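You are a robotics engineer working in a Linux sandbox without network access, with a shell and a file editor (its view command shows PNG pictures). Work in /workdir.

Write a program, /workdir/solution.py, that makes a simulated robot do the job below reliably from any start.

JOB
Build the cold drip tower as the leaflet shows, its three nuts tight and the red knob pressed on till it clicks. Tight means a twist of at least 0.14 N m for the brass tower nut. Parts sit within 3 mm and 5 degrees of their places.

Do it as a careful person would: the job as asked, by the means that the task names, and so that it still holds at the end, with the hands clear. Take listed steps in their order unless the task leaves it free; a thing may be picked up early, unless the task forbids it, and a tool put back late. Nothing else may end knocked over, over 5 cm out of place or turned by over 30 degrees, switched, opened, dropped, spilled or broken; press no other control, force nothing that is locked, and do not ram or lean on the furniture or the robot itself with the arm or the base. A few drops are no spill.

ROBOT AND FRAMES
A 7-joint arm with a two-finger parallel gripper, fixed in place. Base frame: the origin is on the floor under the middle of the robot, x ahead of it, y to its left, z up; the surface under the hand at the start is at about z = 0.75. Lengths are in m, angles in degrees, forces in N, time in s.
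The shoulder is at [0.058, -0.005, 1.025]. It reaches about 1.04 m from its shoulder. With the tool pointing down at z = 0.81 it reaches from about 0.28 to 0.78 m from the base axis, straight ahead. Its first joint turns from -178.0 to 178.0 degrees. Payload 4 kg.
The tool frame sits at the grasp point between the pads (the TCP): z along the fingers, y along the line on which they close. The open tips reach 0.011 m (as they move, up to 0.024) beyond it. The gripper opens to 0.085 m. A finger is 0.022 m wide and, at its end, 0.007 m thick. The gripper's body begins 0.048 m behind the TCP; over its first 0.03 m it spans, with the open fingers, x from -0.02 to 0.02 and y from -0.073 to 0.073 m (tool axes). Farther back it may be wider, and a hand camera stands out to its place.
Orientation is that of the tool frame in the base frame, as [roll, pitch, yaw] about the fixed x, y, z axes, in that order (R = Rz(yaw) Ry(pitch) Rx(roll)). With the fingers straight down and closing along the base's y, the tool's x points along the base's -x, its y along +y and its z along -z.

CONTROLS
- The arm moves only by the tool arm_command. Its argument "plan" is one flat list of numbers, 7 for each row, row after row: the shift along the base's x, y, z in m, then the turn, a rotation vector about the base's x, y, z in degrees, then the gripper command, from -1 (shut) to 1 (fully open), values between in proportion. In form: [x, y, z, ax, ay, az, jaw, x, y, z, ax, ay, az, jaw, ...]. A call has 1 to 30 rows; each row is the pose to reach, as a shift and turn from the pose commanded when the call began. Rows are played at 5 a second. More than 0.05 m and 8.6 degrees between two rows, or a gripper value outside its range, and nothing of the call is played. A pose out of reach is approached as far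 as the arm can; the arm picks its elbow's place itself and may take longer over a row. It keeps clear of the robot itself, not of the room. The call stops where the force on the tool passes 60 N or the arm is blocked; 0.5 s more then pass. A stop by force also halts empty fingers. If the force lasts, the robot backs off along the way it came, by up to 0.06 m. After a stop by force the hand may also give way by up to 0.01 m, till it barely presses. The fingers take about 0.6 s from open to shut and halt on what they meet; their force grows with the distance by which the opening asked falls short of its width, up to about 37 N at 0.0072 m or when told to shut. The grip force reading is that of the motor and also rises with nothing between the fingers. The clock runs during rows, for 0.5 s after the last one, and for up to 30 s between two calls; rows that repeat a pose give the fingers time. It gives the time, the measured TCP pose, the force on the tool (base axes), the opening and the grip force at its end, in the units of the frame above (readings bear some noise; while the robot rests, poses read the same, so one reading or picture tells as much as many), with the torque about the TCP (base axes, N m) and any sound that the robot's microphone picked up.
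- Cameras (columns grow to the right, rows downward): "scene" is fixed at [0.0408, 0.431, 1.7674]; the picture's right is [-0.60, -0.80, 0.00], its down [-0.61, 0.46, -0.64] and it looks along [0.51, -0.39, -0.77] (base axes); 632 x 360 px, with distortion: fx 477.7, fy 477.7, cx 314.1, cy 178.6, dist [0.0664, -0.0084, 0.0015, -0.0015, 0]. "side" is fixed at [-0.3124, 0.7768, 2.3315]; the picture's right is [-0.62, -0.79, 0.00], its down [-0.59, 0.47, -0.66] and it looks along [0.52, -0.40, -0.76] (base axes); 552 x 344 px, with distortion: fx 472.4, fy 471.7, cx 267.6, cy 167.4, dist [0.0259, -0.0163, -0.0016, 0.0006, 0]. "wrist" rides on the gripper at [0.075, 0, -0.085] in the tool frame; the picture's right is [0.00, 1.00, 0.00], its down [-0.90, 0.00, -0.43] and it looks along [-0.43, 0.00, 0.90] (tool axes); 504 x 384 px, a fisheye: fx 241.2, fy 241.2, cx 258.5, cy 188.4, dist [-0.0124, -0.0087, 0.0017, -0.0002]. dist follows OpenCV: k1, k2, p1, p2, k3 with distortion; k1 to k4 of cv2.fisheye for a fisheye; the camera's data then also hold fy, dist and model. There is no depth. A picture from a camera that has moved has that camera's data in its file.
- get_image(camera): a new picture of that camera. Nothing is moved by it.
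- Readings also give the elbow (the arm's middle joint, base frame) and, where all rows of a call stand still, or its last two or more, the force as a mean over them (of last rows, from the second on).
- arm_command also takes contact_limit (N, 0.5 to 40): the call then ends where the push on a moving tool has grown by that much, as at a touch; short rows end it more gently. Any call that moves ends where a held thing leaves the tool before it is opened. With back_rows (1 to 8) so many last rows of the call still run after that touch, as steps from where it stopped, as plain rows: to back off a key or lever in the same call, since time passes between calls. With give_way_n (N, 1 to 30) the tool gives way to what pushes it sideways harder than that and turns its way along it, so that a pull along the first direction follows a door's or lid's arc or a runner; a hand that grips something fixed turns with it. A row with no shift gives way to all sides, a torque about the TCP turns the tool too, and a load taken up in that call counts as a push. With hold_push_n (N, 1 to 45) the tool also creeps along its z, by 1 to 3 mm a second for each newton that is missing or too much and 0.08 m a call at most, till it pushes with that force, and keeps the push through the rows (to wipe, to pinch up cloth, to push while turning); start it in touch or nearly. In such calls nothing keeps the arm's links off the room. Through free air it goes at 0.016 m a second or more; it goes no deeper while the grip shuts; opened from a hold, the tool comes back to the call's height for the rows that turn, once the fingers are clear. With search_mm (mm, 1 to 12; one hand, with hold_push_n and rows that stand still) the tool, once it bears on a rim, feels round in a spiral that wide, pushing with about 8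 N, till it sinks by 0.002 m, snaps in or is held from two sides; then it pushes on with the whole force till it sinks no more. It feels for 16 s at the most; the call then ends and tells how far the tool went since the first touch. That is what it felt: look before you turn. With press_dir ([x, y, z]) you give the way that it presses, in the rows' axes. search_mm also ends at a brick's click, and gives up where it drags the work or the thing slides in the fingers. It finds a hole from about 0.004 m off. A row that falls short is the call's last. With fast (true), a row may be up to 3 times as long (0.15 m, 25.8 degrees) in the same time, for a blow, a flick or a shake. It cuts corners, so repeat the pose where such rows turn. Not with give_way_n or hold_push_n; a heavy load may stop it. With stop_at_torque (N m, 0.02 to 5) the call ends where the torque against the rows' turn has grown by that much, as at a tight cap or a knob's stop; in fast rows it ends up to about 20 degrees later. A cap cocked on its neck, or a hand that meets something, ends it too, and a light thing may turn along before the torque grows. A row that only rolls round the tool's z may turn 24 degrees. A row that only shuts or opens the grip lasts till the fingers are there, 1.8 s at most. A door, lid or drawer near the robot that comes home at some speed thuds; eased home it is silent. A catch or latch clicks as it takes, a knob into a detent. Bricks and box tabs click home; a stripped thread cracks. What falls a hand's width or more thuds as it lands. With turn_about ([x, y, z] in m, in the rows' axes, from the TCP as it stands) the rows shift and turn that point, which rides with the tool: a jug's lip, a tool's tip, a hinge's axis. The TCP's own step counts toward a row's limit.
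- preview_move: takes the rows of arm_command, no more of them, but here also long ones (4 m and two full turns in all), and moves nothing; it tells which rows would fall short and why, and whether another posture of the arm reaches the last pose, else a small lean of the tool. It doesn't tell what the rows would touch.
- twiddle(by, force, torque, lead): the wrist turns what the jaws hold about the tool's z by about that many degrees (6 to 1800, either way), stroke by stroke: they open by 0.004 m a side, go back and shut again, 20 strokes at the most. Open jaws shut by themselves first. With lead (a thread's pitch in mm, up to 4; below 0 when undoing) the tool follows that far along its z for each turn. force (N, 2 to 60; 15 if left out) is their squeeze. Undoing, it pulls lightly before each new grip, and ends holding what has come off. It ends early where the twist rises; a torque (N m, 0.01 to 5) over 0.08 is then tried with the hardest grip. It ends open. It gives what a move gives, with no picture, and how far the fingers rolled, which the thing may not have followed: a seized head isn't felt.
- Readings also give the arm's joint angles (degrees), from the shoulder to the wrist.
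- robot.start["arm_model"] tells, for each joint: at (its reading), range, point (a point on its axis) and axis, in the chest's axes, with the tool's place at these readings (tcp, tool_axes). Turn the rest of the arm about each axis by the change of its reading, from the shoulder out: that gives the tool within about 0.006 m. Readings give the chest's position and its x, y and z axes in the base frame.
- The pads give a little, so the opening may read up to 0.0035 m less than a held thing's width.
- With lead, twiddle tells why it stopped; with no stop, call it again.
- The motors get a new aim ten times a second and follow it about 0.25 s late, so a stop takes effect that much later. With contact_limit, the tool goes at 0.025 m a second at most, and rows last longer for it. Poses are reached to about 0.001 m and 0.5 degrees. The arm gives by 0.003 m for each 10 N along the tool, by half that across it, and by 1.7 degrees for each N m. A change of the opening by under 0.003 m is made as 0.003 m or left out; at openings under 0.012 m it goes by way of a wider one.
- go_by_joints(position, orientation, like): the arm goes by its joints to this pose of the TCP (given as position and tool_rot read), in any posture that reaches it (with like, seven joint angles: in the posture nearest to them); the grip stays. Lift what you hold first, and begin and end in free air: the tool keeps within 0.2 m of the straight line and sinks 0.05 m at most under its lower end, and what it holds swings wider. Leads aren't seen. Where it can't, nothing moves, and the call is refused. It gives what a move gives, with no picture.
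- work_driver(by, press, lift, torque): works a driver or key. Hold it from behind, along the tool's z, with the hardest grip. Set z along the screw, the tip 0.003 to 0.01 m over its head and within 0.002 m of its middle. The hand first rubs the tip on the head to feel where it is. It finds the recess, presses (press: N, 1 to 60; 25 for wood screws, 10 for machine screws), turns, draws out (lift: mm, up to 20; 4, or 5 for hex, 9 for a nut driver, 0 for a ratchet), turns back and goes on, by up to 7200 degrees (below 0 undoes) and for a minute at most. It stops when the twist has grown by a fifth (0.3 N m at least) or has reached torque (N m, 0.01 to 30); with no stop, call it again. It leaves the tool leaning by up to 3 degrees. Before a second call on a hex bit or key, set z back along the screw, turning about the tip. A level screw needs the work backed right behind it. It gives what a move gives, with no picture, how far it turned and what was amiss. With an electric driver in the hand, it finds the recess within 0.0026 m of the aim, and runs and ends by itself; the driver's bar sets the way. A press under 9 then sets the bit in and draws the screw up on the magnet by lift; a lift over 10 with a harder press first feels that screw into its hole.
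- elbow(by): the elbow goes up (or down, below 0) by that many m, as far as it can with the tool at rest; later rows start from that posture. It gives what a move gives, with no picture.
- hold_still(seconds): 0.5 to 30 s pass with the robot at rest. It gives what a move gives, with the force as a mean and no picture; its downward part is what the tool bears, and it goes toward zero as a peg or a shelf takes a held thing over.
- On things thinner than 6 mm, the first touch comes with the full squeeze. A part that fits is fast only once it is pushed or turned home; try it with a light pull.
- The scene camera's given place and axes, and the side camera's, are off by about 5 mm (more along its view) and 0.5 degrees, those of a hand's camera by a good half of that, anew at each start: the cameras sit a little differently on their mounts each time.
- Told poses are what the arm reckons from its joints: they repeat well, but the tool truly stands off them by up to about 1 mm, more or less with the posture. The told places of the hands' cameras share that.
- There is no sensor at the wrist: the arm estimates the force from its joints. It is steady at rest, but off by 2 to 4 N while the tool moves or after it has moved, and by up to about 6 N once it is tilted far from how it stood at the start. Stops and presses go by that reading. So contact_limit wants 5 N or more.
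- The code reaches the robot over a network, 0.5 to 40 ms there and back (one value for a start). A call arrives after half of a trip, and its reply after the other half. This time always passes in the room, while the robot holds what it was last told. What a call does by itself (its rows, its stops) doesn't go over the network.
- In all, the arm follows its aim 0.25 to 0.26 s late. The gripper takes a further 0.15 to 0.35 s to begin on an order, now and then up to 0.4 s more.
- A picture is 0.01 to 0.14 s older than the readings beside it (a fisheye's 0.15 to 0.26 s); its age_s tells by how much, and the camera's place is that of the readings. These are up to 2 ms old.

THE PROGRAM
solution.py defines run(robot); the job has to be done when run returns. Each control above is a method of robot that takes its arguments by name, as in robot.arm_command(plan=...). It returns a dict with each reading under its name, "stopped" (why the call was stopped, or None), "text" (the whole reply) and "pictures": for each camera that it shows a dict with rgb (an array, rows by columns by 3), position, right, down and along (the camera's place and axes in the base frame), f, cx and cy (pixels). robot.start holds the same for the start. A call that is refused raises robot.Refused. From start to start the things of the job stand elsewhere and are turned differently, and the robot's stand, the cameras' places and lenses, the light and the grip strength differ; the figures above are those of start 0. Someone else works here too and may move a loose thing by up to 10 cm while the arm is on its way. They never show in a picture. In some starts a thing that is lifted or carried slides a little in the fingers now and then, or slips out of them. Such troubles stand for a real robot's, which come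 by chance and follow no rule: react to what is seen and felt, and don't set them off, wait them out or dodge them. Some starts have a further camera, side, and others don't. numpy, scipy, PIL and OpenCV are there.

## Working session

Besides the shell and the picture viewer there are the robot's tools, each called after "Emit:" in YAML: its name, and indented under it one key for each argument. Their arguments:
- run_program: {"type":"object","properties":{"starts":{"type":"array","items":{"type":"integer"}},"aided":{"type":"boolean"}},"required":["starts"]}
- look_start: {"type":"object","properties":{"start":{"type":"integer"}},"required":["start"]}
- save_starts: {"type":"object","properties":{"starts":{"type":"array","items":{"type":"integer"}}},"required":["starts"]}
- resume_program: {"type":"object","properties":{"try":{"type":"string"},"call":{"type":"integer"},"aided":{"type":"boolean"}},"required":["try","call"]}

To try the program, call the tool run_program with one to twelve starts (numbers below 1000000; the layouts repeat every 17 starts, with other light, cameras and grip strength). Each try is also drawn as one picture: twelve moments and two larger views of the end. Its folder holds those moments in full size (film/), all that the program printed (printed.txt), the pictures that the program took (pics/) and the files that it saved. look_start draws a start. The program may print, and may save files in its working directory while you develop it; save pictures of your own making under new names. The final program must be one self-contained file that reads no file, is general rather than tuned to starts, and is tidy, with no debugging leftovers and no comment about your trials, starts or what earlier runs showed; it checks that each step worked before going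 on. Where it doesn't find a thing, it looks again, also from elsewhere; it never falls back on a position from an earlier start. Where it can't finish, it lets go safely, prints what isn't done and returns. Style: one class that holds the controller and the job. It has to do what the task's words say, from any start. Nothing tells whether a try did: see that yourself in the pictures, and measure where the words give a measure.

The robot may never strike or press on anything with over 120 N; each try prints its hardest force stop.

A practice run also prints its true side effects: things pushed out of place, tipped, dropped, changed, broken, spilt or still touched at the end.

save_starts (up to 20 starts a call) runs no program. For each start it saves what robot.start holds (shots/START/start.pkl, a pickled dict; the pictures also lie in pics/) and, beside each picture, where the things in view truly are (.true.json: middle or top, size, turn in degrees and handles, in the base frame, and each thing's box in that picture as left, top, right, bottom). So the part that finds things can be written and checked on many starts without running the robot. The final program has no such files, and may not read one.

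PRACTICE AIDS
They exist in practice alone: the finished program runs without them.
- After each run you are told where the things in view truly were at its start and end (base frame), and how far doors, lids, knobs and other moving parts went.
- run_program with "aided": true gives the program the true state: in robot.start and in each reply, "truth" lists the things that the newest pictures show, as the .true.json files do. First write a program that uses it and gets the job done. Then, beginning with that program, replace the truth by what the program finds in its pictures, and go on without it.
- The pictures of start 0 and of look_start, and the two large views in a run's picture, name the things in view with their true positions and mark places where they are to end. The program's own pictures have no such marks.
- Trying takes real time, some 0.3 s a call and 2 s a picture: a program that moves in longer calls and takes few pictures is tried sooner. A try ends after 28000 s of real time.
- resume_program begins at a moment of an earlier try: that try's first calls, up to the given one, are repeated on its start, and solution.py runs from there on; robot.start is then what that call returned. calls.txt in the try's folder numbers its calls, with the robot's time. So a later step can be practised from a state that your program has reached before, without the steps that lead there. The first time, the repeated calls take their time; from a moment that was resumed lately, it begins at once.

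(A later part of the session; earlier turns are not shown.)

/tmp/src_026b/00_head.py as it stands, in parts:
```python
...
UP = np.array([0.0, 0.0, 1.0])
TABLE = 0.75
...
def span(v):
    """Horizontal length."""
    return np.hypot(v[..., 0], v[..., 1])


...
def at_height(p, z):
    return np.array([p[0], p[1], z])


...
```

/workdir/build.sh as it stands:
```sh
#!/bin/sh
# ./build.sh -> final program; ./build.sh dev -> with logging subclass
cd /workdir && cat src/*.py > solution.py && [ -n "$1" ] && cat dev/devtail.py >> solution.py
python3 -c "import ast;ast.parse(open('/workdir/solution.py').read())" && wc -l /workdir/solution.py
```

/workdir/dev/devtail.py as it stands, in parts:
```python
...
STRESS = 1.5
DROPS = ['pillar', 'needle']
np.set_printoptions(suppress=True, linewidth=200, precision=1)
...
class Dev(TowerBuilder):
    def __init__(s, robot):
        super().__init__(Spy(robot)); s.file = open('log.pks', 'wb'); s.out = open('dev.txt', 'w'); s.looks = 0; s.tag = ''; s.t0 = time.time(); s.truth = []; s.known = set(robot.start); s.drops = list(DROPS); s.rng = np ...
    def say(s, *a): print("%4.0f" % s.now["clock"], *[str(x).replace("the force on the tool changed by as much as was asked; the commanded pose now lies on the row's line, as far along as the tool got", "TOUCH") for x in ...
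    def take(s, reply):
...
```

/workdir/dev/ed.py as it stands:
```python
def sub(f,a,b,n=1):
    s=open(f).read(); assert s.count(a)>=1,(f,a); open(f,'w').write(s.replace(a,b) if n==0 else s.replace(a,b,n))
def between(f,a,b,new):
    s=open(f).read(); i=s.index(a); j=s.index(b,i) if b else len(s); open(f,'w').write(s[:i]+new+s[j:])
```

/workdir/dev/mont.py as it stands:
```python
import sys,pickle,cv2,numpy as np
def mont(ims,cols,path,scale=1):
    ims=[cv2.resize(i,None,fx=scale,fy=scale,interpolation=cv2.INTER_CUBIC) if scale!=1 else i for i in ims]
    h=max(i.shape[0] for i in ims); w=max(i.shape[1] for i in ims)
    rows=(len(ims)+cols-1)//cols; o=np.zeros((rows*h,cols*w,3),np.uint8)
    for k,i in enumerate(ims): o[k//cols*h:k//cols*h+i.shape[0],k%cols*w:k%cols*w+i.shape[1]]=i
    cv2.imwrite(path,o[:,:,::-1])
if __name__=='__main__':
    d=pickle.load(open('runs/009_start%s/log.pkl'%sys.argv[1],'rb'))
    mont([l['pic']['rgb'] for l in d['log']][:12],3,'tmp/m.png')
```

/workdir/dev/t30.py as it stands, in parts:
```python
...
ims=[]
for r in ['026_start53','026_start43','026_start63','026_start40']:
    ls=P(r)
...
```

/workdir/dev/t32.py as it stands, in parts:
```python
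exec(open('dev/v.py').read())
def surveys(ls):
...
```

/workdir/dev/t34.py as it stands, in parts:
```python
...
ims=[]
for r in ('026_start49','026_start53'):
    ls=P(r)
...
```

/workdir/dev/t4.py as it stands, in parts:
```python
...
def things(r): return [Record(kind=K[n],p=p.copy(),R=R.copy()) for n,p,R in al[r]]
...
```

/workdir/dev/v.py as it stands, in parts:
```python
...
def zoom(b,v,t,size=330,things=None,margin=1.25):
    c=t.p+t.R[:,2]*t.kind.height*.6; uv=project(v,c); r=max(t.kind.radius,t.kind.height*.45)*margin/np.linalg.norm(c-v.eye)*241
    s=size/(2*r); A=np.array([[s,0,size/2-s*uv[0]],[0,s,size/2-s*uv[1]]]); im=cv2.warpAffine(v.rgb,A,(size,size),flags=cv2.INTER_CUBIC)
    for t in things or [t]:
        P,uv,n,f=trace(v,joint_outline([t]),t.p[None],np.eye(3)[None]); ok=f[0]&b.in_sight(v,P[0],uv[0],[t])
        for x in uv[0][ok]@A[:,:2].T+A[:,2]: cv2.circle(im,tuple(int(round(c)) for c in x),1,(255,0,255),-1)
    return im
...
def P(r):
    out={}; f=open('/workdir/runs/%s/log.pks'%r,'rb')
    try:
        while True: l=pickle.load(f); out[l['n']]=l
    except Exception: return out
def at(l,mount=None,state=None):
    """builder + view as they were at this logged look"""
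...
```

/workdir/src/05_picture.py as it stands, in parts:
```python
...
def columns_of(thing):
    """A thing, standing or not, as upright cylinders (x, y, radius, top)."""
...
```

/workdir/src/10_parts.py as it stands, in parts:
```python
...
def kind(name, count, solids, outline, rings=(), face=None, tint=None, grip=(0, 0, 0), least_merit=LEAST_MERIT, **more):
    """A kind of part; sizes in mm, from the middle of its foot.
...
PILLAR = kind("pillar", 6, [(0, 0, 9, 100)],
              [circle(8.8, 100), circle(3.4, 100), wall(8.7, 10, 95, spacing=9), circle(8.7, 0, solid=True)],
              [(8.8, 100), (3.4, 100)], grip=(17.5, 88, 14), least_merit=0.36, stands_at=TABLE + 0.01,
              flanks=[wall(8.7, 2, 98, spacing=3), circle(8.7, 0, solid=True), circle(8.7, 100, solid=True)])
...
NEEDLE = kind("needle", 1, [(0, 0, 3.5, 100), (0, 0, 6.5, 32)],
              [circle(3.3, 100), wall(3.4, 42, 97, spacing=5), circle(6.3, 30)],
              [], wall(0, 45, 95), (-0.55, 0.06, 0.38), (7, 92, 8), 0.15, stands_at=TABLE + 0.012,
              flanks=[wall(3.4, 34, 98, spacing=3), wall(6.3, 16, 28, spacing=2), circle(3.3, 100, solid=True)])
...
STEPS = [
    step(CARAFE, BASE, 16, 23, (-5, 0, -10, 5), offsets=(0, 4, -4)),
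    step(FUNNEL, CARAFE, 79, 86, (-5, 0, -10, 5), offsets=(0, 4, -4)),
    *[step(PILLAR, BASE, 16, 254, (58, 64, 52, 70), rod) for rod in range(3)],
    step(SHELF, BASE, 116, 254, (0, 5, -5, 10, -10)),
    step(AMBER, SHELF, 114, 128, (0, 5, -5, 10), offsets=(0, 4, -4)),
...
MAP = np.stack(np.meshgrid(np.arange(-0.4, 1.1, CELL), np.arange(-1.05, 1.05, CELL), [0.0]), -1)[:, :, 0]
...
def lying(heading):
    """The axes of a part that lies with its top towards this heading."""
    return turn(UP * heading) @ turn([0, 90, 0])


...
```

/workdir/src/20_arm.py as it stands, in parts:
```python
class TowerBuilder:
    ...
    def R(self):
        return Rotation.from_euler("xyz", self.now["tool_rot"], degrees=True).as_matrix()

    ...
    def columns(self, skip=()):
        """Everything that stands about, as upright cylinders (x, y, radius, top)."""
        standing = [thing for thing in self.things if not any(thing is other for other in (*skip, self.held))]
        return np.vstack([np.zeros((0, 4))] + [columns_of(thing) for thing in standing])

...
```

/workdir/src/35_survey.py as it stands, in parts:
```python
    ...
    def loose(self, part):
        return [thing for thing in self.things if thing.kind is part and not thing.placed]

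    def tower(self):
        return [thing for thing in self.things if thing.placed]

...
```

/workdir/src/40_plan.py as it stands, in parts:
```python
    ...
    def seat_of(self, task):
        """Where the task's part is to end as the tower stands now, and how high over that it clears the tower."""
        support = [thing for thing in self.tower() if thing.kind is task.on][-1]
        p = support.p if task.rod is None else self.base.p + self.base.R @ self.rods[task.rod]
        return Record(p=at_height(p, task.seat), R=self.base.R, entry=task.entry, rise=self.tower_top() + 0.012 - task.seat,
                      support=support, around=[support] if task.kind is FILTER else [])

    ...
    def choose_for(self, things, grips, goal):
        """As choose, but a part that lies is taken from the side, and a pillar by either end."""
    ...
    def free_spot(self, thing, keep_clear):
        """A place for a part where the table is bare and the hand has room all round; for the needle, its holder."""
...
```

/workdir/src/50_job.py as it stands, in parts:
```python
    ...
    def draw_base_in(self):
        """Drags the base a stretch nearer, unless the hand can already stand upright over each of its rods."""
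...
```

```bash
cd /workdir && cat > dev/t35.py <<'E'
exec(open('dev/v.py').read())
def lean(st): return np.degrees(np.arccos(-st.grip.R[2,2]))
rng=np.random.default_rng(1)
for r,n in (('026_start49',40),('026_start49',100),('026_start53',45),('026_start53',95),('026_start43',45),('026_start49',140),('026_start53',132)):
    ls=P(r)
    while any(x[4] for x in ls[n]['things']): n-=1
    b,v=at(ls[n]); b.room[:]=1; b.bare=b.top=np.uint8((MAP[...,0]>0.28)&(MAP[...,0]<.9)&(np.abs(MAP[...,1])<.5)); b.draw_base_in()
    k=len(b.tower())-1
    while STEPS[k].kind not in (PILLAR,NEEDLE): k+=1
    task=STEPS[k]; print(r,n,len(b.tower())-1,k,task.kind.name); out=[]
    for i in range(10):
        old=b.loose(task.kind)[0]
        while True:
            c=at_height((b.rack.p+b.base.p)/2,TABLE+task.kind.width/2+.0003)+rng.normal(0,.1,3)*[1,1,0]; R=lying(rng.uniform(0,360)); t=Record(kind=task.kind,p=c-R[:,2]*.05,R=R,placed=False)
            cols=b.columns([old]); mine=columns_of(t)
            if c[0]>.3 and all((span(cols[:,:2]-m[:2])>cols[:,2]+m[2]).all() for m in mine): break
        keep=b.things; b.things=[x for x in keep if x is not old]+[t]
        t0=time.time(); ch=b.choose_for([t],None,b.seat_of(task))
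        if ch: out.append('D%.0f/%.0f/%.1f'%(lean(ch[1]),np.degrees(np.arccos(-ch[1].R[2,2])),ch[1].gap*1e3))
        else:
            ch=b.choose_for([t],None,b.free_spot(t,())); out.append('R%.0f/%.1f'%(lean(ch[1]),ch[1].gap*1e3) if ch else 'none')
        b.things=keep
    print('  ',*out)
E
python3 dev/t35.py
```

```text
026_start49 40 4 4 pillar
   D72/18/12.0 D88/2/4.6 D80/10/2.4 D80/10/12.0 D72/18/12.0 D80/10/12.0 D72/18/12.0 D80/10/12.0 D72/18/12.0 D80/10/8.1
026_start49 100 10 10 pillar
   D72/18/10.2 D88/2/9.2 D88/2/8.3 D72/18/12.0 D80/10/12.0 D80/10/12.0 D72/18/12.0 D80/10/12.0 D72/18/12.0 D88/2/9.2
026_start53 45 3 3 pillar
   D80/10/12.0 D72/18/12.0 D88/2/5.8 D72/18/12.0 D88/2/12.0 D72/18/11.8 D80/10/12.0 D72/18/12.0 none D72/18/12.0
026_start53 95 11 11 pillar
   D72/18/7.9 D72/18/12.0 D72/18/12.0 D80/10/12.0 D88/2/8.7 D72/18/6.2 D80/10/12.0 D72/18/12.0 D72/18/12.0 D72/18/12.0
026_start43 43 4 4 pillar
   D80/10/12.0 D88/2/12.0 D72/18/12.0 D72/18/12.0 D72/18/11.6 D88/2/12.0 D88/2/12.0 D80/10/9.0 D88/2/12.0 D72/18/12.0
026_start49 140 17 17 needle
   D80/10/12.0 R88/12.0 D72/18/12.0 none none none D72/18/12.0 R72/11.2 D80/10/12.0 D88/2/12.0
026_start53 132 17 17 needle
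   R88/12.0 R80/12.0 R72/12.0 D88/2/12.0 D80/10/12.0 R88/7.9 D72/18/12.0 D72/18/12.0 R88/12.0 D80/10/12.0
```

```bash
cd /workdir && python3 - <<'E'
exec(open('dev/ed.py').read())
f='dev/devtail.py'
sub(f,"s.drops = list(DROPS);","")
sub(f,"    def say(s, *a):","        s.drops = list(DROPS) + list(s.rng.choice(['shelf', 'nut', 'filter', 'dish', 'lid', 'knob', 'funnel'], MORE, replace=False))\n    def say(s, *a):")
sub(f,"DROPS = ['pillar', 'needle']","DROPS, MORE = ['pillar', 'needle'], 2")
E
./build.sh dev
```

```text
1630 /workdir/solution.py
```

Emit:
run_program:
  starts: [28,30,33,38]
  aided: true

```text
start 28: the program ran to its end; ended at 1615 s after 1133 calls; force stops 0; side effects: none; picture: runs/027_start28/film.png
truly, at the start (base frame, m): tower base middle [0.344, -0.308, 0.877], turned -131.0 degrees; wooden pillar middle [0.504, -0.111, 0.81], turned -101.0 degrees; wooden pillar middle [0.555, -0.121, 0.81], turned -101.0 degrees; wooden pillar middle [0.495, -0.16, 0.81], turned -101.0 degrees; ring shelf middle [0.779, -0.122, 0.756], turned 89.0 degrees; wooden pillar middle [0.546, -0.17, 0.81], turned -101.0 degrees; wooden pillar middle [0.485, -0.209, 0.81], turned -101.0 degrees; wooden pillar middle [0.536, -0.219, 0.81], turned -101.0 degrees; ring shelf middle [0.685, -0.375, 0.756], turned 161.0 degrees; banded carafe middle [0.249, -0.43, 0.785], turned 29.0 degrees; carafe funnel middle [0.079, -0.395, 0.758], turned -70.0 degrees; amber grounds glass middle [0.31, -0.527, 0.781], turned -135.0 degrees; steel filter middle [0.203, -0.848, 0.777], turned -178.0 degrees; spreader dish middle [0.409, -0.571, 0.757], turned -98.0 degrees; blue water glass middle [-0.003, -0.476, 0.789], turned -164.0 degrees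; valve needle middle [0.502, -0.261, 0.812], turned -101.0 degrees
truly, at the end (base frame, m): tower base middle [0.344, -0.308, 0.877], turned -130.0 degrees; wooden pillar middle [0.392, -0.349, 0.816], turned 172.0 degrees; wooden pillar middle [0.286, -0.33, 0.816], turned -76.0 degrees; wooden pillar middle [0.355, -0.247, 0.816], turned -132.0 degrees; ring shelf middle [0.347, -0.293, 0.984], turned -10.0 degrees; wooden pillar middle [0.286, -0.329, 0.928], turned -137.0 degrees; wooden pillar middle [0.392, -0.349, 0.928], turned -113.0 degrees; wooden pillar middle [0.355, -0.247, 0.928], turned -97.0 degrees; ring shelf middle [0.329, -0.313, 0.872], turned 110.0 degrees; banded carafe middle [0.346, -0.307, 0.801], turned 1.0 degrees; carafe funnel middle [0.346, -0.307, 0.837], turned -83.0 degrees; amber grounds glass middle [0.343, -0.308, 0.895], turned -106.0 degrees; spreader dish middle [0.344, -0.307, 0.93], turned -67.0 degrees; blue water glass middle [0.344, -0.308, 1.009], turned -109.0 degrees; valve needle middle [0.344, -0.308, 1.024], turned 176.0 degrees; wooden lid middle [0.344, -0.309, 1.05], turned -130.0 degrees
Mishap: dropped on purpose
Mishap: dropped on purpose
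Mishap: the amber glass is not where it was seen
Mishap: dropped on purpose
Mishap: dropped on purpose
The tower is built.

start 30: the program ran to its end; ended at 711 s after 405 calls; force stops 0; side effects: none; picture: runs/027_start30/film.png
truly, at the start (base frame, m): tower base middle [0.487, -0.002, 0.877], turned 0.0 degrees; wooden pillar middle [0.423, 0.268, 0.81], turned -78.0 degrees; wooden pillar middle [0.474, 0.279, 0.81], turned -78.0 degrees; wooden pillar middle [0.433, 0.219, 0.81], turned -78.0 degrees; ring shelf middle [0.398, 0.429, 0.756], turned -98.0 degrees; wooden pillar middle [0.484, 0.23, 0.81], turned -78.0 degrees; wooden pillar middle [0.443, 0.17, 0.81], turned -78.0 degrees; wooden pillar middle [0.494, 0.181, 0.81], turned -78.0 degrees; ring shelf middle [0.792, 0.229, 0.756], turned 21.0 degrees; banded carafe middle [0.731, -0.12, 0.785], turned -57.0 degrees; carafe funnel middle [0.564, -0.205, 0.758], turned -97.0 degrees; amber grounds glass middle [0.466, -0.27, 0.781], turned 125.0 degrees; steel filter middle [0.554, -0.483, 0.777], turned 108.0 degrees; spreader dish middle [0.573, -0.344, 0.757], turned 30.0 degrees; blue water glass middle [0.696, -0.427, 0.789], turned -74.0 degrees; valve needle middle [0.479, 0.129, 0.812], turned -78.0 degrees
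truly, at the end (base frame, m): tower base middle [0.487, -0.002, 0.877], turned 0.0 degrees; wooden pillar middle [0.493, 0.102, 0.772], turned 147.0 degrees; wooden pillar middle [0.474, 0.279, 0.81], turned -78.0 degrees; wooden pillar middle [0.433, 0.219, 0.81], turned -78.0 degrees; ring shelf middle [0.398, 0.429, 0.756], turned -98.0 degrees; wooden pillar middle [0.484, 0.23, 0.81], turned -78.0 degrees; wooden pillar middle [0.443, 0.17, 0.81], turned -78.0 degrees; wooden pillar middle [0.494, 0.181, 0.81], turned -80.0 degrees; ring shelf middle [0.792, 0.229, 0.756], turned 21.0 degrees; banded carafe middle [0.488, -0.003, 0.801], turned 98.0 degrees; carafe funnel middle [0.487, -0.003, 0.837], turned -47.0 degrees; amber grounds glass middle [0.466, -0.27, 0.781], turned 125.0 degrees; steel filter middle [0.554, -0.483, 0.777], turned 108.0 degrees; spreader dish middle [0.573, -0.344, 0.757], turned 30.0 degrees; blue water glass middle [0.696, -0.427, 0.789], turned -74.0 degrees; valve needle middle [0.478, 0.128, 0.812], turned -78.0 degrees
Mishap: dropped on purpose
Mishap: the hand cannot get at the pillar
Mishap: the hand cannot get at the pillar
Mishap: the hand cannot get at the pillar
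Mishap: the hand cannot get at the pillar
Mishap: the hand cannot get at the pillar
Not done: the pillar is not in; the pillar is not in; the pillar is not in; the shelf is not in; the amber glass is not in; the filter is not in; the dish is not in; the pillar is not in; the pillar is not in; the pillar is not in; the shelf is not in; the nut is not in; the nut is not in; the nut is not in; the blue glass is not in; the needle is not in; the lid is not in; the knob is not in

start 33: the program ran to its end; ended at 2316 s after 1649 calls; force stops 0; side effects: none; picture: runs/027_start33/film.png
truly, at the start (base frame, m): tower base middle [0.463, -0.414, 0.877], turned -135.0 degrees; wooden pillar middle [0.64, -0.175, 0.81], turned -162.0 degrees; wooden pillar middle [0.656, -0.224, 0.81], turned -162.0 degrees; wooden pillar middle [0.592, -0.19, 0.81], turned -162.0 degrees; ring shelf middle [0.597, 0.062, 0.756], turned -117.0 degrees; wooden pillar middle [0.608, -0.24, 0.81], turned -162.0 degrees; wooden pillar middle [0.545, -0.206, 0.81], turned -162.0 degrees; wooden pillar middle [0.561, -0.255, 0.81], turned -162.0 degrees; ring shelf middle [0.749, -0.34, 0.756], turned -145.0 degrees; banded carafe middle [0.148, -0.358, 0.785], turned 159.0 degrees; carafe funnel middle [0.268, -0.592, 0.758], turned -164.0 degrees; amber grounds glass middle [0.395, -0.563, 0.781], turned -72.0 degrees; steel filter middle [0.238, -0.801, 0.777], turned 16.0 degrees; spreader dish middle [0.236, -0.435, 0.757], turned -170.0 degrees; blue water glass middle [0.224, -0.681, 0.789], turned 133.0 degrees; valve needle middle [0.507, -0.245, 0.812], turned -162.0 degrees
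truly, at the end (base frame, m): tower base middle [0.463, -0.42, 0.877], turned -140.0 degrees; wooden pillar middle [0.485, -0.363, 0.816], turned 133.0 degrees; wooden pillar middle [0.485, -0.362, 0.93], turned 178.0 degrees; wooden pillar middle [0.402, -0.43, 0.816], turned 177.0 degrees; ring shelf middle [0.469, -0.406, 0.87], turned -20.0 degrees; wooden pillar middle [0.402, -0.431, 0.93], turned 174.0 degrees; wooden pillar middle [0.514, -0.446, 0.816], turned 120.0 degrees; wooden pillar middle [0.503, -0.468, 0.919], turned 175.0 degrees; ring shelf middle [0.473, -0.432, 0.982], turned -140.0 degrees; banded carafe middle [0.464, -0.421, 0.801], turned 122.0 degrees; carafe funnel middle [0.463, -0.421, 0.837], turned -81.0 degrees; amber grounds glass middle [0.466, -0.422, 0.892], turned -9.0 degrees; steel filter middle [0.466, -0.423, 0.892], turned 133.0 degrees; spreader dish middle [0.469, -0.427, 0.927], turned -120.0 degrees; blue water glass middle [0.41, -0.283, 0.781], turned 178.0 degrees; valve needle middle [0.438, -0.333, 0.756], turned -79.0 degrees
Mishap: dropped on purpose
Mishap: dropped on purpose
Mishap: dropped on purpose
Mishap: dropped on purpose
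Mishap: the knob is not in its place
Mishap: the hand cannot get at the knob
Mishap: the hand cannot get at the knob
Mishap: the hand cannot get at the knob
Mishap: the hand cannot get at the knob
Mishap: the hand cannot get at the knob
Not done: the knob did not click; the knob is not in

start 38: the program ran to its end; ended at 1211 s after 827 calls; force stops 0; side effects: none; picture: runs/027_start38/film.png
truly, at the start (base frame, m): tower base middle [0.486, -0.415, 0.877], turned 48.0 degrees; wooden pillar middle [0.653, -0.155, 0.81], turned -152.0 degrees; wooden pillar middle [0.677, -0.201, 0.81], turned -152.0 degrees; wooden pillar middle [0.609, -0.179, 0.81], turned -152.0 degrees; ring shelf middle [0.664, 0.041, 0.756], turned -68.0 degrees; wooden pillar middle [0.633, -0.225, 0.81], turned -152.0 degrees; wooden pillar middle [0.565, -0.203, 0.81], turned -152.0 degrees; wooden pillar middle [0.59, -0.249, 0.81], turned -152.0 degrees; ring shelf middle [0.456, -0.099, 0.756], turned 81.0 degrees; banded carafe middle [0.248, -0.558, 0.785], turned -149.0 degrees; carafe funnel middle [0.22, -0.434, 0.758], turned 140.0 degrees; amber grounds glass middle [0.162, -0.612, 0.781], turned 35.0 degrees; steel filter middle [0.333, -0.48, 0.777], turned 61.0 degrees; spreader dish middle [0.218, -0.705, 0.757], turned 0.0 degrees; blue water glass middle [0.015, -0.639, 0.789], turned -21.0 degrees; valve needle middle [0.535, -0.249, 0.812], turned -152.0 degrees
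truly, at the end (base frame, m): tower base middle [0.486, -0.413, 0.877], turned 46.0 degrees; wooden pillar middle [0.471, -0.473, 0.816], turned -8.0 degrees; wooden pillar middle [0.677, -0.201, 0.81], turned -152.0 degrees; wooden pillar middle [0.442, -0.37, 0.816], turned -148.0 degrees; ring shelf middle [0.664, 0.041, 0.756], turned -68.0 degrees; wooden pillar middle [0.633, -0.225, 0.81], turned -152.0 degrees; wooden pillar middle [0.545, -0.396, 0.816], turned 166.0 degrees; wooden pillar middle [0.59, -0.249, 0.81], turned -152.0 degrees; ring shelf middle [0.476, -0.402, 0.872], turned 46.0 degrees; banded carafe middle [0.487, -0.415, 0.801], turned -162.0 degrees; carafe funnel middle [0.488, -0.416, 0.837], turned -150.0 degrees; amber grounds glass middle [0.239, -0.589, 0.778], turned 109.0 degrees; steel filter middle [0.333, -0.48, 0.777], turned 61.0 degrees; spreader dish middle [0.218, -0.705, 0.757], turned 0.0 degrees; blue water glass middle [0.015, -0.639, 0.789], turned -21.0 degrees; valve needle middle [0.535, -0.249, 0.812], turned -152.0 degrees
Mishap: the carafe is not where it was seen
Mishap: dropped on purpose
Mishap: dropped on purpose
Mishap: stopped in row 4: the held thing left the tool; the commanded pose is now the measured one
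Mishap: stopped in row 2: the held thing left the tool; the commanded pose is now the measured one
Mishap: no amber glass is to be seen
Mishap: the hand cannot get at the amber glass
Mishap: the amber glass is not where it was seen
Mishap: the hand cannot get at the amber glass
Mishap: the hand cannot get at the amber glass
Not done: the amber glass is not in; the filter is not in; the dish is not in; the pillar is not in; the pillar is not in; the pillar is not in; the shelf is not in; the nut is not in; the nut is not in; the nut is not in; the blue glass is not in; the needle is not in; the lid is not in; the knob is not in
```

```bash
cd /workdir && cat dev/sinks.py | head -30; for s in 28 33; do echo == $s; grep -E "DROP|FALLEN|MISHAP|PICK|HOP|sink|NOTE" runs/027_start$s/dev.txt | cut -c1-140 | sed 's/ *real.*//; s/PICK \(.*\) \[.*\] lean \(.*\) gap.*/PICK \1 \2/; s/ F \[.*//' | awk '{printf "%s%s", ($2=="PICK"||$2=="DROP"||$2=="FALLEN"?"\n":" |"), $0}' | tr -s ' '; echo; done
```

```text
"""one line per install: stress, what it took, final offset, truth after"""
import sys,re
for r in sys.argv[1:]:
    print('=====',r); line=''
    for l in open('/workdir/runs/%s/dev.txt'%r):
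        if ' PICK ' in l:
            if line and any(k in line for k in('S','!','P')): print(line)
            line=l.split()[2][:6].lower()+' '; continue
        m=re.search(r'BEAR (search)? *\[([^\]]*)\] foot ([\d.]+)',l)
        if m: line+=' %s(%s>%s)'%('S' if m[1] else 'P',','.join('%.0f'%float(x) for x in m[2].split()[:2]) if m[1] else '',m[3][:-2] )
        m=re.search(r'sink (\w+) off \[([^\]]*)\]',l)
        if m: line+=' %s z%s'%('ok' if m[1]=='True' else '!fail',m[2].split()[2])
        if 'MISHAP' in l or 'NOTE' in l: line+=' !'+l[12:40].strip()
        m=re.search(r'confirm (?!base).* agree (-?[\d.]+).*TRUE-EST \[([^\]]*)\] tilt (\d+)',l)
        if m and 'ok' in line: line+=' [a%s dz%s t%s]'%(m[1],m[2].split()[2],m[3])
    print(line[:200])
== 28

 69 PICK carafe -5 | 142 sink True off [-4.3 -1. -0.3]
 151 PICK funnel -5 | 197 sink True off [-2. 1.3 0.3]
 205 PICK pillar 58
 237 DROP pillar [ 504.8 -110.6 942.2] | 241 MISHAP dropped on purpose
 295 PICK pillar 58 | 346 sink True off [ 0.3 -0.5 0.1]
 362 PICK pillar 58 | 397 HOP from [ -0.2 -0. 237.9] | 403 HOP True [ -0.9 -1.1 233.1] | 419 sink True off [-1. -1.4 0.2]
 443 PICK pillar 58 | 476 HOP from [ 0.5 -0.5 223.8] | 487 HOP True [ -0.7 -0.1 218.4] | 498 sink True off [-0.7 -0.5 0. ]
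 514 PICK shelf 0
 536 DROP shelf [ 568.9 -343.5 1084. ] | 540 MISHAP dropped on purpose
 596 PICK shelf 0 | 637 HOP from [ 0.3 -0.5 124.1] | 651 HOP False [ -0.5 -0.2 124.6] | 654 sink False off [ 0. -0.3 124.7] | 656 NOTE draw_out True | 670 sink True off [-0.7 0.8 0.8]
 678 PICK amber glass 0 | 686 MISHAP the amber glass is not where it was seen
 738 PICK amber glass 0 | 800 sink True off [-3.6 -0.2 -0.3]
 807 PICK filter 45 | 839 sink True off [ 0.8 -1. 0.2]
 843 PICK filter 0 | 873 sink True off [ 0.3 -0.5 -0.6]
 879 PICK dish 0
 899 DROP dish [ 411.4 -519.7 884.3] | 903 MISHAP dropped on purpose
 955 PICK dish 0 |1012 sink True off [-2.3 4.3 -0.3]
1017 PICK pillar 25 |1044 HOP from [ -0.4 -1. 111.6] |1059 HOP False [ 0.4 0.3 112.6] |1061 sink False off [ 0.8 -1.1 111.5] |1063 NOTE draw_out True |1071 HOP from [ 0.8 -0.1 111.7] |1076 HOP True [ -0.4 1.1 108.2] |1088 sink True off [ 1.4 -0.7 -0.7]
1094 PICK pillar 25 |1124 HOP from [ 0.6 -0.6 112. ] |1138 HOP False [ -0. -0.4 112.5] |1141 sink False off [ 0.2 -1. 112.1] |1142 NOTE draw_out True |1154 sink True off [ 1.5 -0.5 -0.3]
1160 PICK pillar 25 |1191 HOP from [ -0. -1.2 111.7] |1193 HOP True [ 0.5 -0.8 107.6] |1201 sink True off [ 0.9 -0.3 -0.4]
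1207 PICK shelf 15 |1238 sink True off [ 0.1 -0.6 0.6]
1243 PICK nut 0 |1270 sink True off [-1.1 -0.2 -0.1]
1277 PICK nut 0 |1303 sink True off [-0.6 -0.8 0.4]
1307 PICK nut 0 |1342 sink True off [-0.7 1.5 0.3]
1347 PICK blue glass 10 |1380 sink True off [ 0.1 -0.3 0.2]
1385 PICK needle 0
1402 DROP needle [ 499.5 -261.6 869.9] |1406 MISHAP dropped on purpose
1469 PICK needle 0 |1508 sink True off [-0.1 0.4 -0.3]
1512 PICK lid 10 |1548 sink True off [ 0.6 -0.5 -0.8]
1553 PICK knob 0 |1605 sink True off [-0.8 0.3 0.1]
== 33

 76 PICK carafe -5 | 152 sink True off [-3.9 -2.6 -0.4]
 160 PICK funnel -5 | 195 sink True off [ 0.4 -1. -0.6]
 203 PICK pillar 58
 225 DROP pillar [ 659.4 -387. 1327.4] | 229 MISHAP dropped on purpose
 304 FALLEN pillar lost at [ 659.6 -387.1 1327.1] from #47
 304 FALLEN found True merit 0.44 [ 664.1 -372.2 760.5] tilt 91.9 TRUE-EST [ 8.9 -24.8 -2.5] tilt 90
 304 PICK pillar -16 | 376 HOP from [ 1.5 -2.1 247. ] | 421 HOP False [ -1.2 0.2 248.1] | 423 sink False off [ 0.5 -1.4 234.6] | 425 NOTE draw_out True | 431 HOP from [ 1.7 0. 235.2] | 439 HOP True [ 2.8 3.7 231.2] | 455 HOP from [4.2 6. 7.5] | 470 HOP False [-0.2 1.6 8. ] | 472 sink False off [-0.3 1. 7. ] | 483 NOTE draw_out True | 500 HOP from [0.4 0.6 7. ] | 514 HOP False [0.3 0.9 7.5] | 516 sink True off [-0. 0.7 -5.4]
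 538 PICK pillar 58 | 568 HOP from [ -0.8 0.5 237.9] | 608 HOP False [ -1.8 -0.8 238. ] | 611 sink False off [ -1.4 -1.2 237.7] | 612 NOTE draw_out True | 618 HOP from [ 0.3 0.2 237.9] | 659 HOP False [ -1.2 -1.7 237.9] | 662 sink False off [ -1. -1.1 238.1] | 663 NOTE draw_out True | 669 HOP from [ -0.1 0.1 237.7] | 692 HOP True [ 0. 2.9 232.5] | 712 sink True off [-2.3 1.2 -0.1]
 726 PICK pillar 58 | 757 HOP from [ 0.4 0.1 223.8] | 771 HOP False [ -0.2 -0.7 224.2] | 773 sink False off [ 0.1 -0. 223.9] | 775 NOTE draw_out True | 782 HOP from [ -0. 0.7 223.7] | 796 HOP False [ -0. -0.2 223.8] | 798 sink False off [ -0.1 0.2 223.7] | 800 NOTE draw_out True | 805 HOP from [ -0.3 0.6 237.8] | 812 HOP True [ -0.7 -0.9 232.7] | 825 sink True off [-0.1 -1.5 -0.1]
 841 PICK shelf 0
 861 DROP shelf [ 584.1 69.2 1076.9] | 865 MISHAP dropped on purpose
 922 PICK shelf 0 | 977 sink True off [ 0.1 0.6 -0.9]
 985 PICK amber glass 0 |1028 sink True off [-1.3 -0.9 0.2]
1033 PICK filter 45 |1062 sink True off [ 0. -1.2 0. ]
1066 PICK filter 0 |1097 sink True off [ 0.1 -0.5 -1.4]
1103 PICK dish 0
1123 DROP dish [ 238.3 -435.5 1005.8] |1127 MISHAP dropped on purpose
1182 PICK dish 0 |1222 sink True off [ 0.7 -1.1 0.6]
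1228 PICK pillar 25 |1257 HOP from [ 0.1 -0.5 111.9] |1264 HOP True [ -0.8 0. 101.8] |1270 sink True off [-0.5 -0.3 -4.8]
1276 PICK pillar 25 |1302 HOP from [ -0. -0. 126.1] |1309 HOP True [ -1. -1.7 121.5] |1317 sink True off [-1.2 -2. -0.2]
1324 PICK pillar 25 |1358 sink True off [0.4 0.5 0.1]
1365 PICK shelf 15 |1395 HOP from [-0.5 -0.6 11.9] |1409 HOP False [-0.1 -0.6 12.3] |1411 sink False off [-0. -0.2 12.6] |1413 NOTE draw_out True |1419 HOP from [-0.2 -0.2 26.2] |1426 HOP True [-1.3 -0.8 23.1] |1430 sink True off [-1.4 -0.6 -0.8]
1436 PICK nut 0 |1461 sink True off [0.3 0.5 0.4]
1466 PICK nut 0 |1498 sink True off [-2.5 0.7 -0.1]
1502 PICK nut 0 |1548 sink True off [-1.8 3.5 -2.3]
1552 PICK blue glass 10 |1594 sink True off [ 2.1 -0.3 -0.6]
1599 PICK needle 8
1617 DROP needle [ 506.6 -245.6 958. ] |1620 MISHAP dropped on purpose
1671 PICK needle 8 |1709 sink True off [-0.5 0.6 -0.5]
1721 PICK lid 10 |1829 sink True off [-4. -1.6 -8.2]
1834 PICK knob 8 |1859 sink True off [-0.3 -0.1 -3.2] |1883 MISHAP the knob is not in its place
1942 FALLEN knob lost at [ 470.2 -426.6 1059.6] from #249
1968 FALLEN found True merit 0.64 [ 498.8 -237.4 757.1] tilt 3.6 |1968 MISHAP the hand cannot get at the knob
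2026 FALLEN knob lost at [ 498.5 -237.7 750.1] from #266
2058 FALLEN found True merit 0.64 [ 497.6 -236.8 757.5] tilt 8.6 |2058 MISHAP the hand cannot get at the knob
2112 FALLEN knob lost at [ 496.5 -236.7 750.6] from #282
2138 FALLEN found True merit 0.58 [ 496.6 -237.5 757.7] tilt 12.2 |2138 MISHAP the hand cannot get at the knob
2201 FALLEN knob lost at [ 495.2 -238. 750.9] from #299
2227 FALLEN found True merit 0.65 [ 498.1 -235.9 757.4] tilt 10.3 |2227 MISHAP the hand cannot get at the knob
2283 FALLEN knob lost at [ 497.4 -234.9 750.5] from #315
2314 FALLEN found True merit 0.66 [ 497.4 -235.9 757.5] tilt 13.8 |2314 MISHAP the hand cannot get at the knob
```

```bash
cd /workdir && awk '$1>=538 && $1<=714' runs/027_start33/dev.txt | cut -c1-150 | sed 's/> stopped in row//' | tr -s ' ' | head -75
```

```text
 538 #57 confirm base 4 agree 0.55 moved [ 0.8 -8.4] -1.9 TRUE-EST [-0.9 1. 0. ] tilt 0 yaw -5.8
 538 #57 confirm pillar 1 agree 0.30 moved [-1.5 3. ] -0.0 TRUE-EST [ 7.8 15.8 0. ] tilt 0
 538 PICK pillar [ 592.9 -189.9] lean 58 gap 12.0 [-30. 33. -1. 134. 22. -45. -5.] real 558 call 336
 547 #58 confirm pillar 1 agree 0.69 moved [-0.8 0.1] -0.0 TRUE-EST [-0.1 -0.1 0. ] tilt 0
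 551 #59 confirm pillar 1 agree 0.69 moved [-0.2 -0.4] -0.0 TRUE-EST [0.2 0.3 0. ] tilt 0
 556 gripped TRUE-EST [-0.5 -0.1 0. ] tilt 0 traced 40 grip-plan [-1.1 0.1 0.4]
 557 #61 lifted agree 0.77 TRUE-EST [ 0.4 -0.4 -0. ] tilt 0
 561 stress [-0.1 -1.5 -0.2]
 564 #62 sight agree 0.22 base agree 0.19 moved [0.2 0.6] off base [0. 0.] TRUE-EST [-1.1 0.4 0. ] tilt 0 yaw -5.7
 564 in hand agree 0.69>0.71 moved [-0.1 0. -0.1] turn(tool) [-0. 0. 0.] w16.9 TRUE-EST [-0.6 -0.6 -0.1] tilt 0
 564 stress [ 0.5 -1.2 0.8]
 565 down to [ 0. -0. 242.9]
 567 6: TOUCH foot [ 405.6 -434.8 1003.9] F [2.8 0. 1.4] w16.9
 568 4: TOUCH foot [ 405.4 -435. 1003.9] F [ 2.8 -0.3 1.2] w16.9
 568 HOP from [ -0.8 0.5 237.9]
 571 4: TOUCH foot [ 407.6 -435.5 1003.8] F [2. 0.5 1.7] w16.9
 573 4: TOUCH foot [ 405.8 -434.5 1003.7] F [2.2 0. 1.4] w16.9
 576 5: TOUCH foot [ 404.5 -436.8 1003.8] F [3. 0. 0.7] w16.9
 578 4: TOUCH foot [ 407.4 -434.4 1003.9] F [2.2 1.1 1. ] w16.9
 580 4: TOUCH foot [ 404.7 -434.8 1003.6] F [2.3 1.3 0.7] w16.9
 582 4: TOUCH foot [ 406.9 -436.8 1003.8] F [ 2.9 0.9 -0.1] w16.9
 585 5: TOUCH foot [ 409.2 -435.7 1003.5] F [ 3.3 -0.8 1.2] w16.9
 587 down to [ -2.5 1.3 237.7]
 589 3: TOUCH foot [ 407.6 -437.5 1003.6] F [3.3 0.8 1.1] w16.9
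 591 down to [ 0.5 2. 237.7]
 593 down to [ -1.6 -2.2 237.5]
 595 3: TOUCH foot [ 408.1 -435.3 1003.4] F [ 2.6 0.5 -0.3] w16.9
 597 4: TOUCH foot [ 403.8 -434.8 1003.5] F [2.6 0.5 0.6] w16.9
 600 4: TOUCH foot [ 409.1 -437.4 1003.5] F [ 3.4 -0.9 1.7] w16.9
 602 down to [ -1.1 2.1 237.6]
 604 down to [ -0. -2.3 237.4]
 605 down to [ 0.3 0.3 237.6]
 608 3: TOUCH foot [ 405.8 -434.6 1003.4] F [ 3. 0.6 -0.6] w16.9
 608 HOP False [ -1.8 -0.8 238. ]
 610 BEAR [-0.2 0.1 -0.7] foot 1003.4 F [2.1 2.5 9.5]
 611 in hand agree 0.63>0.67 moved [-0.3 0.1 0.3] turn(tool) [-0. -0.4 0. ] w16.9 TRUE-EST [-1.1 0.4 0.3] tilt 2
 611 sink False off [ -1.4 -1.2 237.7] F [2.3 2.5 9.5]
 612 NOTE draw_out True
 613 #64 sight agree 0.20 base agree 0.19 moved [0.1 0.8] off base [0. 0.] TRUE-EST [-1.1 -0.4 0. ] tilt 0 yaw -5.7
 613 in hand agree 0.67>0.69 moved [-0.2 0.2 0.2] turn(tool) [-0. -0.3 0. ] w16.9 TRUE-EST [-0.7 0.2 0.3] tilt 2
 613 stress [ 0.8 -0.2 1.3]
 614 down to [ 0.3 0.5 243.2]
 616 6: TOUCH foot [ 407.1 -435.6 1004. ] F [ 2.2 -0.2 1. ] w16.4
 618 4: TOUCH foot [ 406.6 -435.6 1003.9] F [1.8 1.1 0.4] w16.4
 618 HOP from [ 0.3 0.2 237.9]
 620 5: TOUCH foot [ 408. -436.8 1003.9] F [3.5 0.4 0.9] w16.4
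 622 4: TOUCH foot [ 405.4 -434.3 1004. ] F [1.7 1.9 1.6] w16.4
 624 4: TOUCH foot [ 405.8 -437.5 1003.9] F [1.9 0.4 0.8] w16.4
 627 5: TOUCH foot [ 407.6 -434.4 1003.9] F [2.5 0.9 1.3] w16.4
 629 4: TOUCH foot [ 405.9 -436.3 1003.9] F [ 2.3 -0.5 -0.4] w16.4
 632 4: TOUCH foot [ 406.8 -437.5 1003.8] F [2.6 1. 0.6] w16.4
 634 5: TOUCH foot [ 408.5 -436. 1003.8] F [2. 1. 1.] w16.4
 636 5: TOUCH foot [ 404.2 -434.2 1003.9] F [2.9 0.8 0.9] w16.4
 638 4: TOUCH foot [ 408. -438.7 1003.6] F [ 1.7 0. -0.7] w16.4
 641 4: TOUCH foot [ 406.5 -433.1 1003.8] F [ 1.6 -1.4 1.5] w16.4
 643 4: TOUCH foot [ 404. -438. 1003.7] F [2.1 1. 1.1] w16.4
 645 4: TOUCH foot [ 409.6 -434.7 1003.7] F [1.6 0.2 2.2] w16.4
 648 4: TOUCH foot [ 403.2 -436. 1003.9] F [ 1.8 -0.7 1. ] w16.4
 650 4: TOUCH foot [ 408.6 -437.3 1003.4] F [3.4 2. 0.1] w16.4
 652 5: TOUCH foot [ 405.3 -432.8 1004. ] F [2.1 1. 1.3] w16.4
 654 4: TOUCH foot [ 406.7 -438.5 1003.6] F [ 2.2 -0.6 0.3] w16.4
 657 4: TOUCH foot [ 407.5 -433.2 1003.7] F [ 1.7 -0.3 0.5] w16.4
 659 down to [ -1.9 -1.9 237.9]
 659 HOP False [ -1.2 -1.7 237.9]
 661 BEAR [0.7 0.4 0.2] foot 1004.0 F [0. 0.4 7. ]
 662 in hand agree 0.61>0.60 moved [-0.3 0. 0.1] turn(tool) [-0. -0.3 0. ] w16.4 TRUE-EST [-0.7 -0.2 -0.1] tilt 2
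 662 sink False off [ -1. -1.1 238.1] F [0.2 0.4 7. ]
 663 NOTE draw_out True
 664 #66 sight agree 0.17 base agree 0.15 moved [-0.2 0.3] off base [0. 0.] TRUE-EST [-0.9 -0.7 0. ] tilt 0 yaw -5.9
 664 in hand agree 0.68>0.67 moved [-0.1 0.2 0. ] turn(tool) [ 0. -0.1 -0. ] w16.4 TRUE-EST [-1.6 0.5 0.4] tilt 2
 664 stress [ 0.2 -1.4 0.3]
 665 down to [ 0.3 -0.4 243.4]
 667 7: TOUCH foot [ 406.1 -434.2 1003.7] F [3.6 0.7 0.4] w16.4
 669 4: TOUCH foot [ 405.6 -434. 1003.7] F [ 2.8 1. -0.2] w16.4
 669 HOP from [ -0.1 0.1 237.7]
```

```bash
cd /workdir && awk '$1>=1017 && $1<=1090' runs/027_start28/dev.txt | cut -c1-150 | sed 's/> stopped in row//' | tr -s ' ' | head -48
```

```text
1017 #146 confirm base 10 agree 0.65 moved [0.3 0.8] -0.3 TRUE-EST [ 0.5 -0.4 0. ] tilt 0 yaw 0.3
1017 #146 confirm dish 1 agree 0.76 moved [0.1 0. ] 0.0 TRUE-EST [ 0.7 -0.3 -0.2] tilt 0
1017 PICK pillar [ 485.2 -209.3] lean 25 gap 12.0 [-25. 18. 3. 120. -6. 17. 7.] real 1039 call 668
1024 #147 confirm pillar 1 agree 0.76 moved [-0.2 0.2] -0.0 TRUE-EST [-0. 0.1 0. ] tilt 0
1028 #148 confirm pillar 1 agree 0.77 moved [-0.3 -0.1] -0.0 TRUE-EST [0.2 0.2 0. ] tilt 0
1032 gripped TRUE-EST [ 0.4 -0.5 0. ] tilt 0 traced 42 grip-plan [ 0.4 0.1 -0.7]
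1033 #150 lifted agree 0.73 TRUE-EST [ 0.3 -0.8 0.4] tilt 0
1036 stress [-0.8 1.2 -0.4]
1038 #151 sight agree 0.74 base agree 0.65 moved [ 0.1 -0.2] off base [0. 0.] TRUE-EST [ 0.4 -0.2 0. ] tilt 0 yaw 0.3
1038 in hand agree 0.54>0.55 moved [-0.1 -0. -0.1] turn(tool) [ 0. -0.2 -0. ] w16.7 TRUE-EST [0.7 0.1 0.5] tilt 0
1038 stress [-0.5 -1.4 -0.2]
1040 down to [ 0.3 0.6 130.1]
1043 13: TOUCH foot [ 390.6 -347. 989.6] F [-1.7 0.8 0.6] w16.7
1044 4: TOUCH foot [ 391. -347.6 989.6] F [-2.1 0.4 0.2] w16.7
1044 HOP from [ -0.4 -1. 111.6]
1046 4: TOUCH foot [ 391.1 -347. 989.9] F [-3. -1.2 0.8] w16.7
1049 4: TOUCH foot [ 391.8 -346.7 989.8] F [-1.6 -2.8 -0.2] w16.7
1051 4: TOUCH foot [ 391.7 -346.4 989.7] F [-0.9 -2.3 0.1] w16.7
1054 4: TOUCH foot [ 391.5 -346.2 989.9] F [-1.6 -1.7 0.1] w16.7
1056 4: TOUCH foot [ 391.5 -346.1 989.7] F [-0.3 -1.7 0. ] w16.7
1058 4: TOUCH foot [ 391.5 -346.5 989.6] F [-1.5 0.2 0.6] w16.7
1059 HOP False [ 0.4 0.3 112.6]
1060 BEAR [-0.1 -0.7 -1. ] foot 989.6 F [-2.1 1.1 8.3]
1061 in hand agree 0.50>0.52 moved [ 0.1 0.1 -0.1] turn(tool) [-0. -0. 0.] w16.7 TRUE-EST [ 0.8 -0.6 0.5] tilt 0
1061 sink False off [ 0.8 -1.1 111.5] F [-2. 0.2 6.8]
1063 NOTE draw_out True
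1064 #153 sight agree 0.74 base agree 0.63 moved [ 0.1 -0.2] off base [0. 0.] TRUE-EST [ 0.3 -0. 0. ] tilt 0 yaw 0.3
1064 in hand agree 0.66>0.65 moved [-0. -0.1 -0. ] turn(tool) [-0. 0. 0.] w16.7 TRUE-EST [ 0.2 -0.6 0.4] tilt 0
1064 stress [-1.2 0.6 -0.6]
1066 down to [ 0.3 0.4 130.8]
1069 14: TOUCH foot [ 390.3 -347.6 989.7] F [1.3 0.5 1.6] w16.7
1071 4: TOUCH foot [ 390.3 -347.7 989.7] F [1. 0.9 1.3] w16.3
1071 HOP from [ 0.8 -0.1 111.7]
1073 4: TOUCH foot [ 390.3 -348.5 989.3] F [-0.7 1.3 -0.3] w16.3
1076 down to [ -0.4 1.1 108.2]
1076 HOP True [ -0.4 1.1 108.2]
1079 12: TOUCH foot [ 389.5 -346.8 941.7] F [ 2.8 -0.9 -1. ] w16.3
1080 4: TOUCH foot [ 390.1 -346.7 934.7] F [ 2.3 0.5 -1.2] w16.3
1082 5: TOUCH foot [ 390.3 -347. 919.3] F [ 2. -0.8 -0.6] w16.3
1083 3: TOUCH foot [ 389.4 -346.5 912.7] F [ 3.3 0.1 -0.6] w16.3
1084 4: TOUCH foot [ 390.1 -347. 908.7] F [ 3.7 -0.3 -0.7] w16.3
1085 3: TOUCH foot [ 390.5 -347.6 902.9] F [ 3. -0.7 -0.9] w16.3
1088 down to [ 1.4 -0.7 -0.7]
1088 sink True off [ 1.4 -0.7 -0.7] F [ 4. -1. 3.3]
```

```bash
cd /workdir && cat > dev/brief.sh <<'E'
#!/bin/sh
grep -E "DROP|FALLEN|MISHAP|PICK|HOP|sink|NOTE|DRAG" runs/$1/dev.txt | cut -c1-140 | sed 's/ *real.*//; s/PICK \(.*\) \[.*\] lean \(.*\) gap.*/PICK \1 \2/; s/ F \[.*//; s/; the commanded.*//' | awk '{printf "%s%s", ($2=="PICK"||$2=="DROP"||$2=="FALLEN"?"\n":" |"), $0}' | tr -s ' '; echo
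E
chmod +x dev/brief.sh; dev/brief.sh 027_start30 | tail -n +4 | head -5; dev/brief.sh 027_start38 | tail -n +4; grep -B3 "MISHAP stopped" runs/027_start38/dev.txt | cut -c1-200
cat > dev/t36.py <<'E'
exec(open('dev/v.py').read())
ims=[]
for r,k in (('027_start33',0),('027_start30',0),('027_start38',-1)):
    ls=P(r); F=[n for n,l in ls.items() if l['tag']=='fallen']
    F=F[:3] if k==0 else F[-3:]
    for n in F:
        b,v=at(ls[n]); nx=ls.get(F[-1]+1,ls[n]); b2,_=at(nx); t=b2.things[-1]
        tr=[t for t in ls[n]['truth'] if t['tilt']>20]; c=Record(kind=PILLAR,p=np.array(tr[0]['centre'])-UP*.06,R=np.eye(3))
        ims.append(zoom(b,v,c,400,things=[t],margin=2.2)); print(r,n,tr[0],t.kind.name)
cv2.imwrite('/tmp/a.png',np.vstack([np.hstack(ims[i:i+3]) for i in (0,3,6)])[...,::-1])
E
python3 dev/t36.py | cut -c1-200 | sed -n '1p;4p;7p'
```

```text
 203 PICK pillar 58
 235 DROP pillar [ 685.4 189.4 1363.1] | 239 MISHAP dropped on purpose
 292 FALLEN pillar lost at [ 685.3 190.2 1363.5] from #47
 323 FALLEN found True merit 0.62 [493.7 102.3 769.6] tilt 85.7 TRUE-EST [-0.7 -0.3 2.4] tilt 94 | 323 MISHAP the hand cannot get at the pillar
 379 FALLEN pillar lost at [519.7 144.9 765.9] from #61
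 229 PICK funnel -5
 248 DROP funnel [ 219. -435.7 921.2] | 252 MISHAP dropped on purpose
 305 PICK funnel -5 | 352 sink True off [0.3 0.1 0.1]
 359 PICK pillar 58
 381 DROP pillar [ 647.4 -132.5 882.7] | 385 MISHAP dropped on purpose
 440 FALLEN pillar lost at [ 647.3 -132.6 882.7] from #79
 487 FALLEN found True merit 0.82 [606. -85.7 759.5] tilt 89.3 TRUE-EST [-0. -0.3 -1.5] tilt 90
 487 PICK pillar -17 | 524 HOP from [ -0.5 -0.2 225.1] | 538 HOP True [ -0.2 -0.2 220.2] | 552 sink True off [ 0.4 -1. 1.1]
 563 PICK pillar 58 | 605 sink True off [ 0.7 -0.2 0.2]
 620 PICK pillar 58 | 662 sink True off [-0.9 0.7 0.2]
 678 PICK shelf 0 | 698 MISHAP stopped in row 4: the held thing left the tool
 750 PICK shelf 0 | 789 HOP from [ 0.1 -0.4 139. ] | 810 HOP True [ 0.6 -3.2 133.7] | 814 HOP from [ 0.6 -3.5 118.1] | 816 HOP True [ 1. -3.1 113.2] | 822 HOP from [ 1. -3.2 84.1] | 825 HOP True [ 2.1 -4. 79.3] | 827 HOP from [ 1.1 -3.2 73.4] | 834 HOP True [ 2.3 -3.6 66.9] | 840 HOP from [ 1.9 -3.3 39.5] | 844 HOP True [ 2.8 -4. 34.6] | 853 sink True off [ 1.7 -3.1 1.4]
 861 PICK amber glass 0 | 877 MISHAP stopped in row 2: the held thing left the tool
 932 FALLEN amber glass lost at [ 160.8 -610.9 802.2] from #140
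 932 FALLEN found False merit 0.57 [ 160.8 -610.8 833.2] tilt 0.1 TRUE-EST [ 78.2 21.8 -55.2] tilt 90 | 932 MISHAP no amber glass is to be seen
 995 FALLEN amber glass lost at [ 160.8 -610.9 802.2] from #154
 995 FALLEN found True merit 0.45 [ 340.3 -811.2 789.1] tilt 36.0 TRUE-EST [-101.3 222.2 -11.1] tilt 90 | 995 MISHAP the hand cannot get at the amber glass
1057 PICK amber glass 0 |1074 MISHAP the amber glass is not where it was seen
1128 FALLEN amber glass lost at [ 341.8 -829.4 764.1] from #182
1128 FALLEN found True merit 0.45 [ 340.1 -812.3 789.3] tilt 39.2 TRUE-EST [-101.1 223.3 -11.3] tilt 90 |1128 MISHAP the hand cannot get at the amber glass
1192 FALLEN amber glass lost at [ 341.2 -831.9 765.3] from #195
1192 FALLEN found True merit 0.48 [ 340.2 -813.1 789.1] tilt 40.3 TRUE-EST [-101.2 224.1 -11.1] tilt 90 |1192 MISHAP the hand cannot get at the amber glass
 696       gripped TRUE-EST [0.9 0.7 0. ] tilt 0 yaw 0.4 traced 140 grip-plan [-0.  -1.2 -0.3]
 696       #103 lifted agree 0.85 TRUE-EST [0.7 0.8 0.1] tilt 0 yaw 0.4
 698       > stopped in row 4: the held thing left the tool foot [ 470.5 -102.7  909.6] F [-0.3  0.7 -0.4] w0.0
 698 MISHAP stopped in row 4: the held thing left the tool; the commanded pose is now the measured one
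--
 868    #123 confirm amber glass 1 agree 0.52 moved [-0.2 -0.6] 0.0 TRUE-EST [ 0.  -0.7  0. ] tilt 0
 872    #124 confirm amber glass 1 agree 0.59 moved [-0.1  0.3] -0.0 TRUE-EST [ 0.1 -1.   0. ] tilt 0
 877       > stopped in row 2: the held thing left the tool foot [ 161.  -611.2  802.3] F [-0.3  2.1  0.1] w44.9
 877 MISHAP stopped in row 2: the held thing left the tool; the commanded pose is now the measured one
027_start33 249 {'name': 'blue water glass', 'centre': [0.41, -0.283, 0.781], 'size': [0.064, 0.062, 0.078], 'yaw': 178.0, 'tilt': 90, 'foot_top_z': [0.737, 0.826]} knob
027_start30 47 {'name': 'wooden pillar', 'centre': [0.493, 0.102, 0.772], 'size': [0.018, 0.018, 0.1], 'yaw': 147.0, 'tilt': 94, 'foot_top_z': [0.757, 0.787]} pillar
027_start38 79 {'name': 'wooden pillar', 'centre': [0.606, -0.086, 0.758], 'size': [0.018, 0.018, 0.1], 'yaw': -150.0, 'tilt': 90, 'foot_top_z': [0.747, 0.77]} pillar
```

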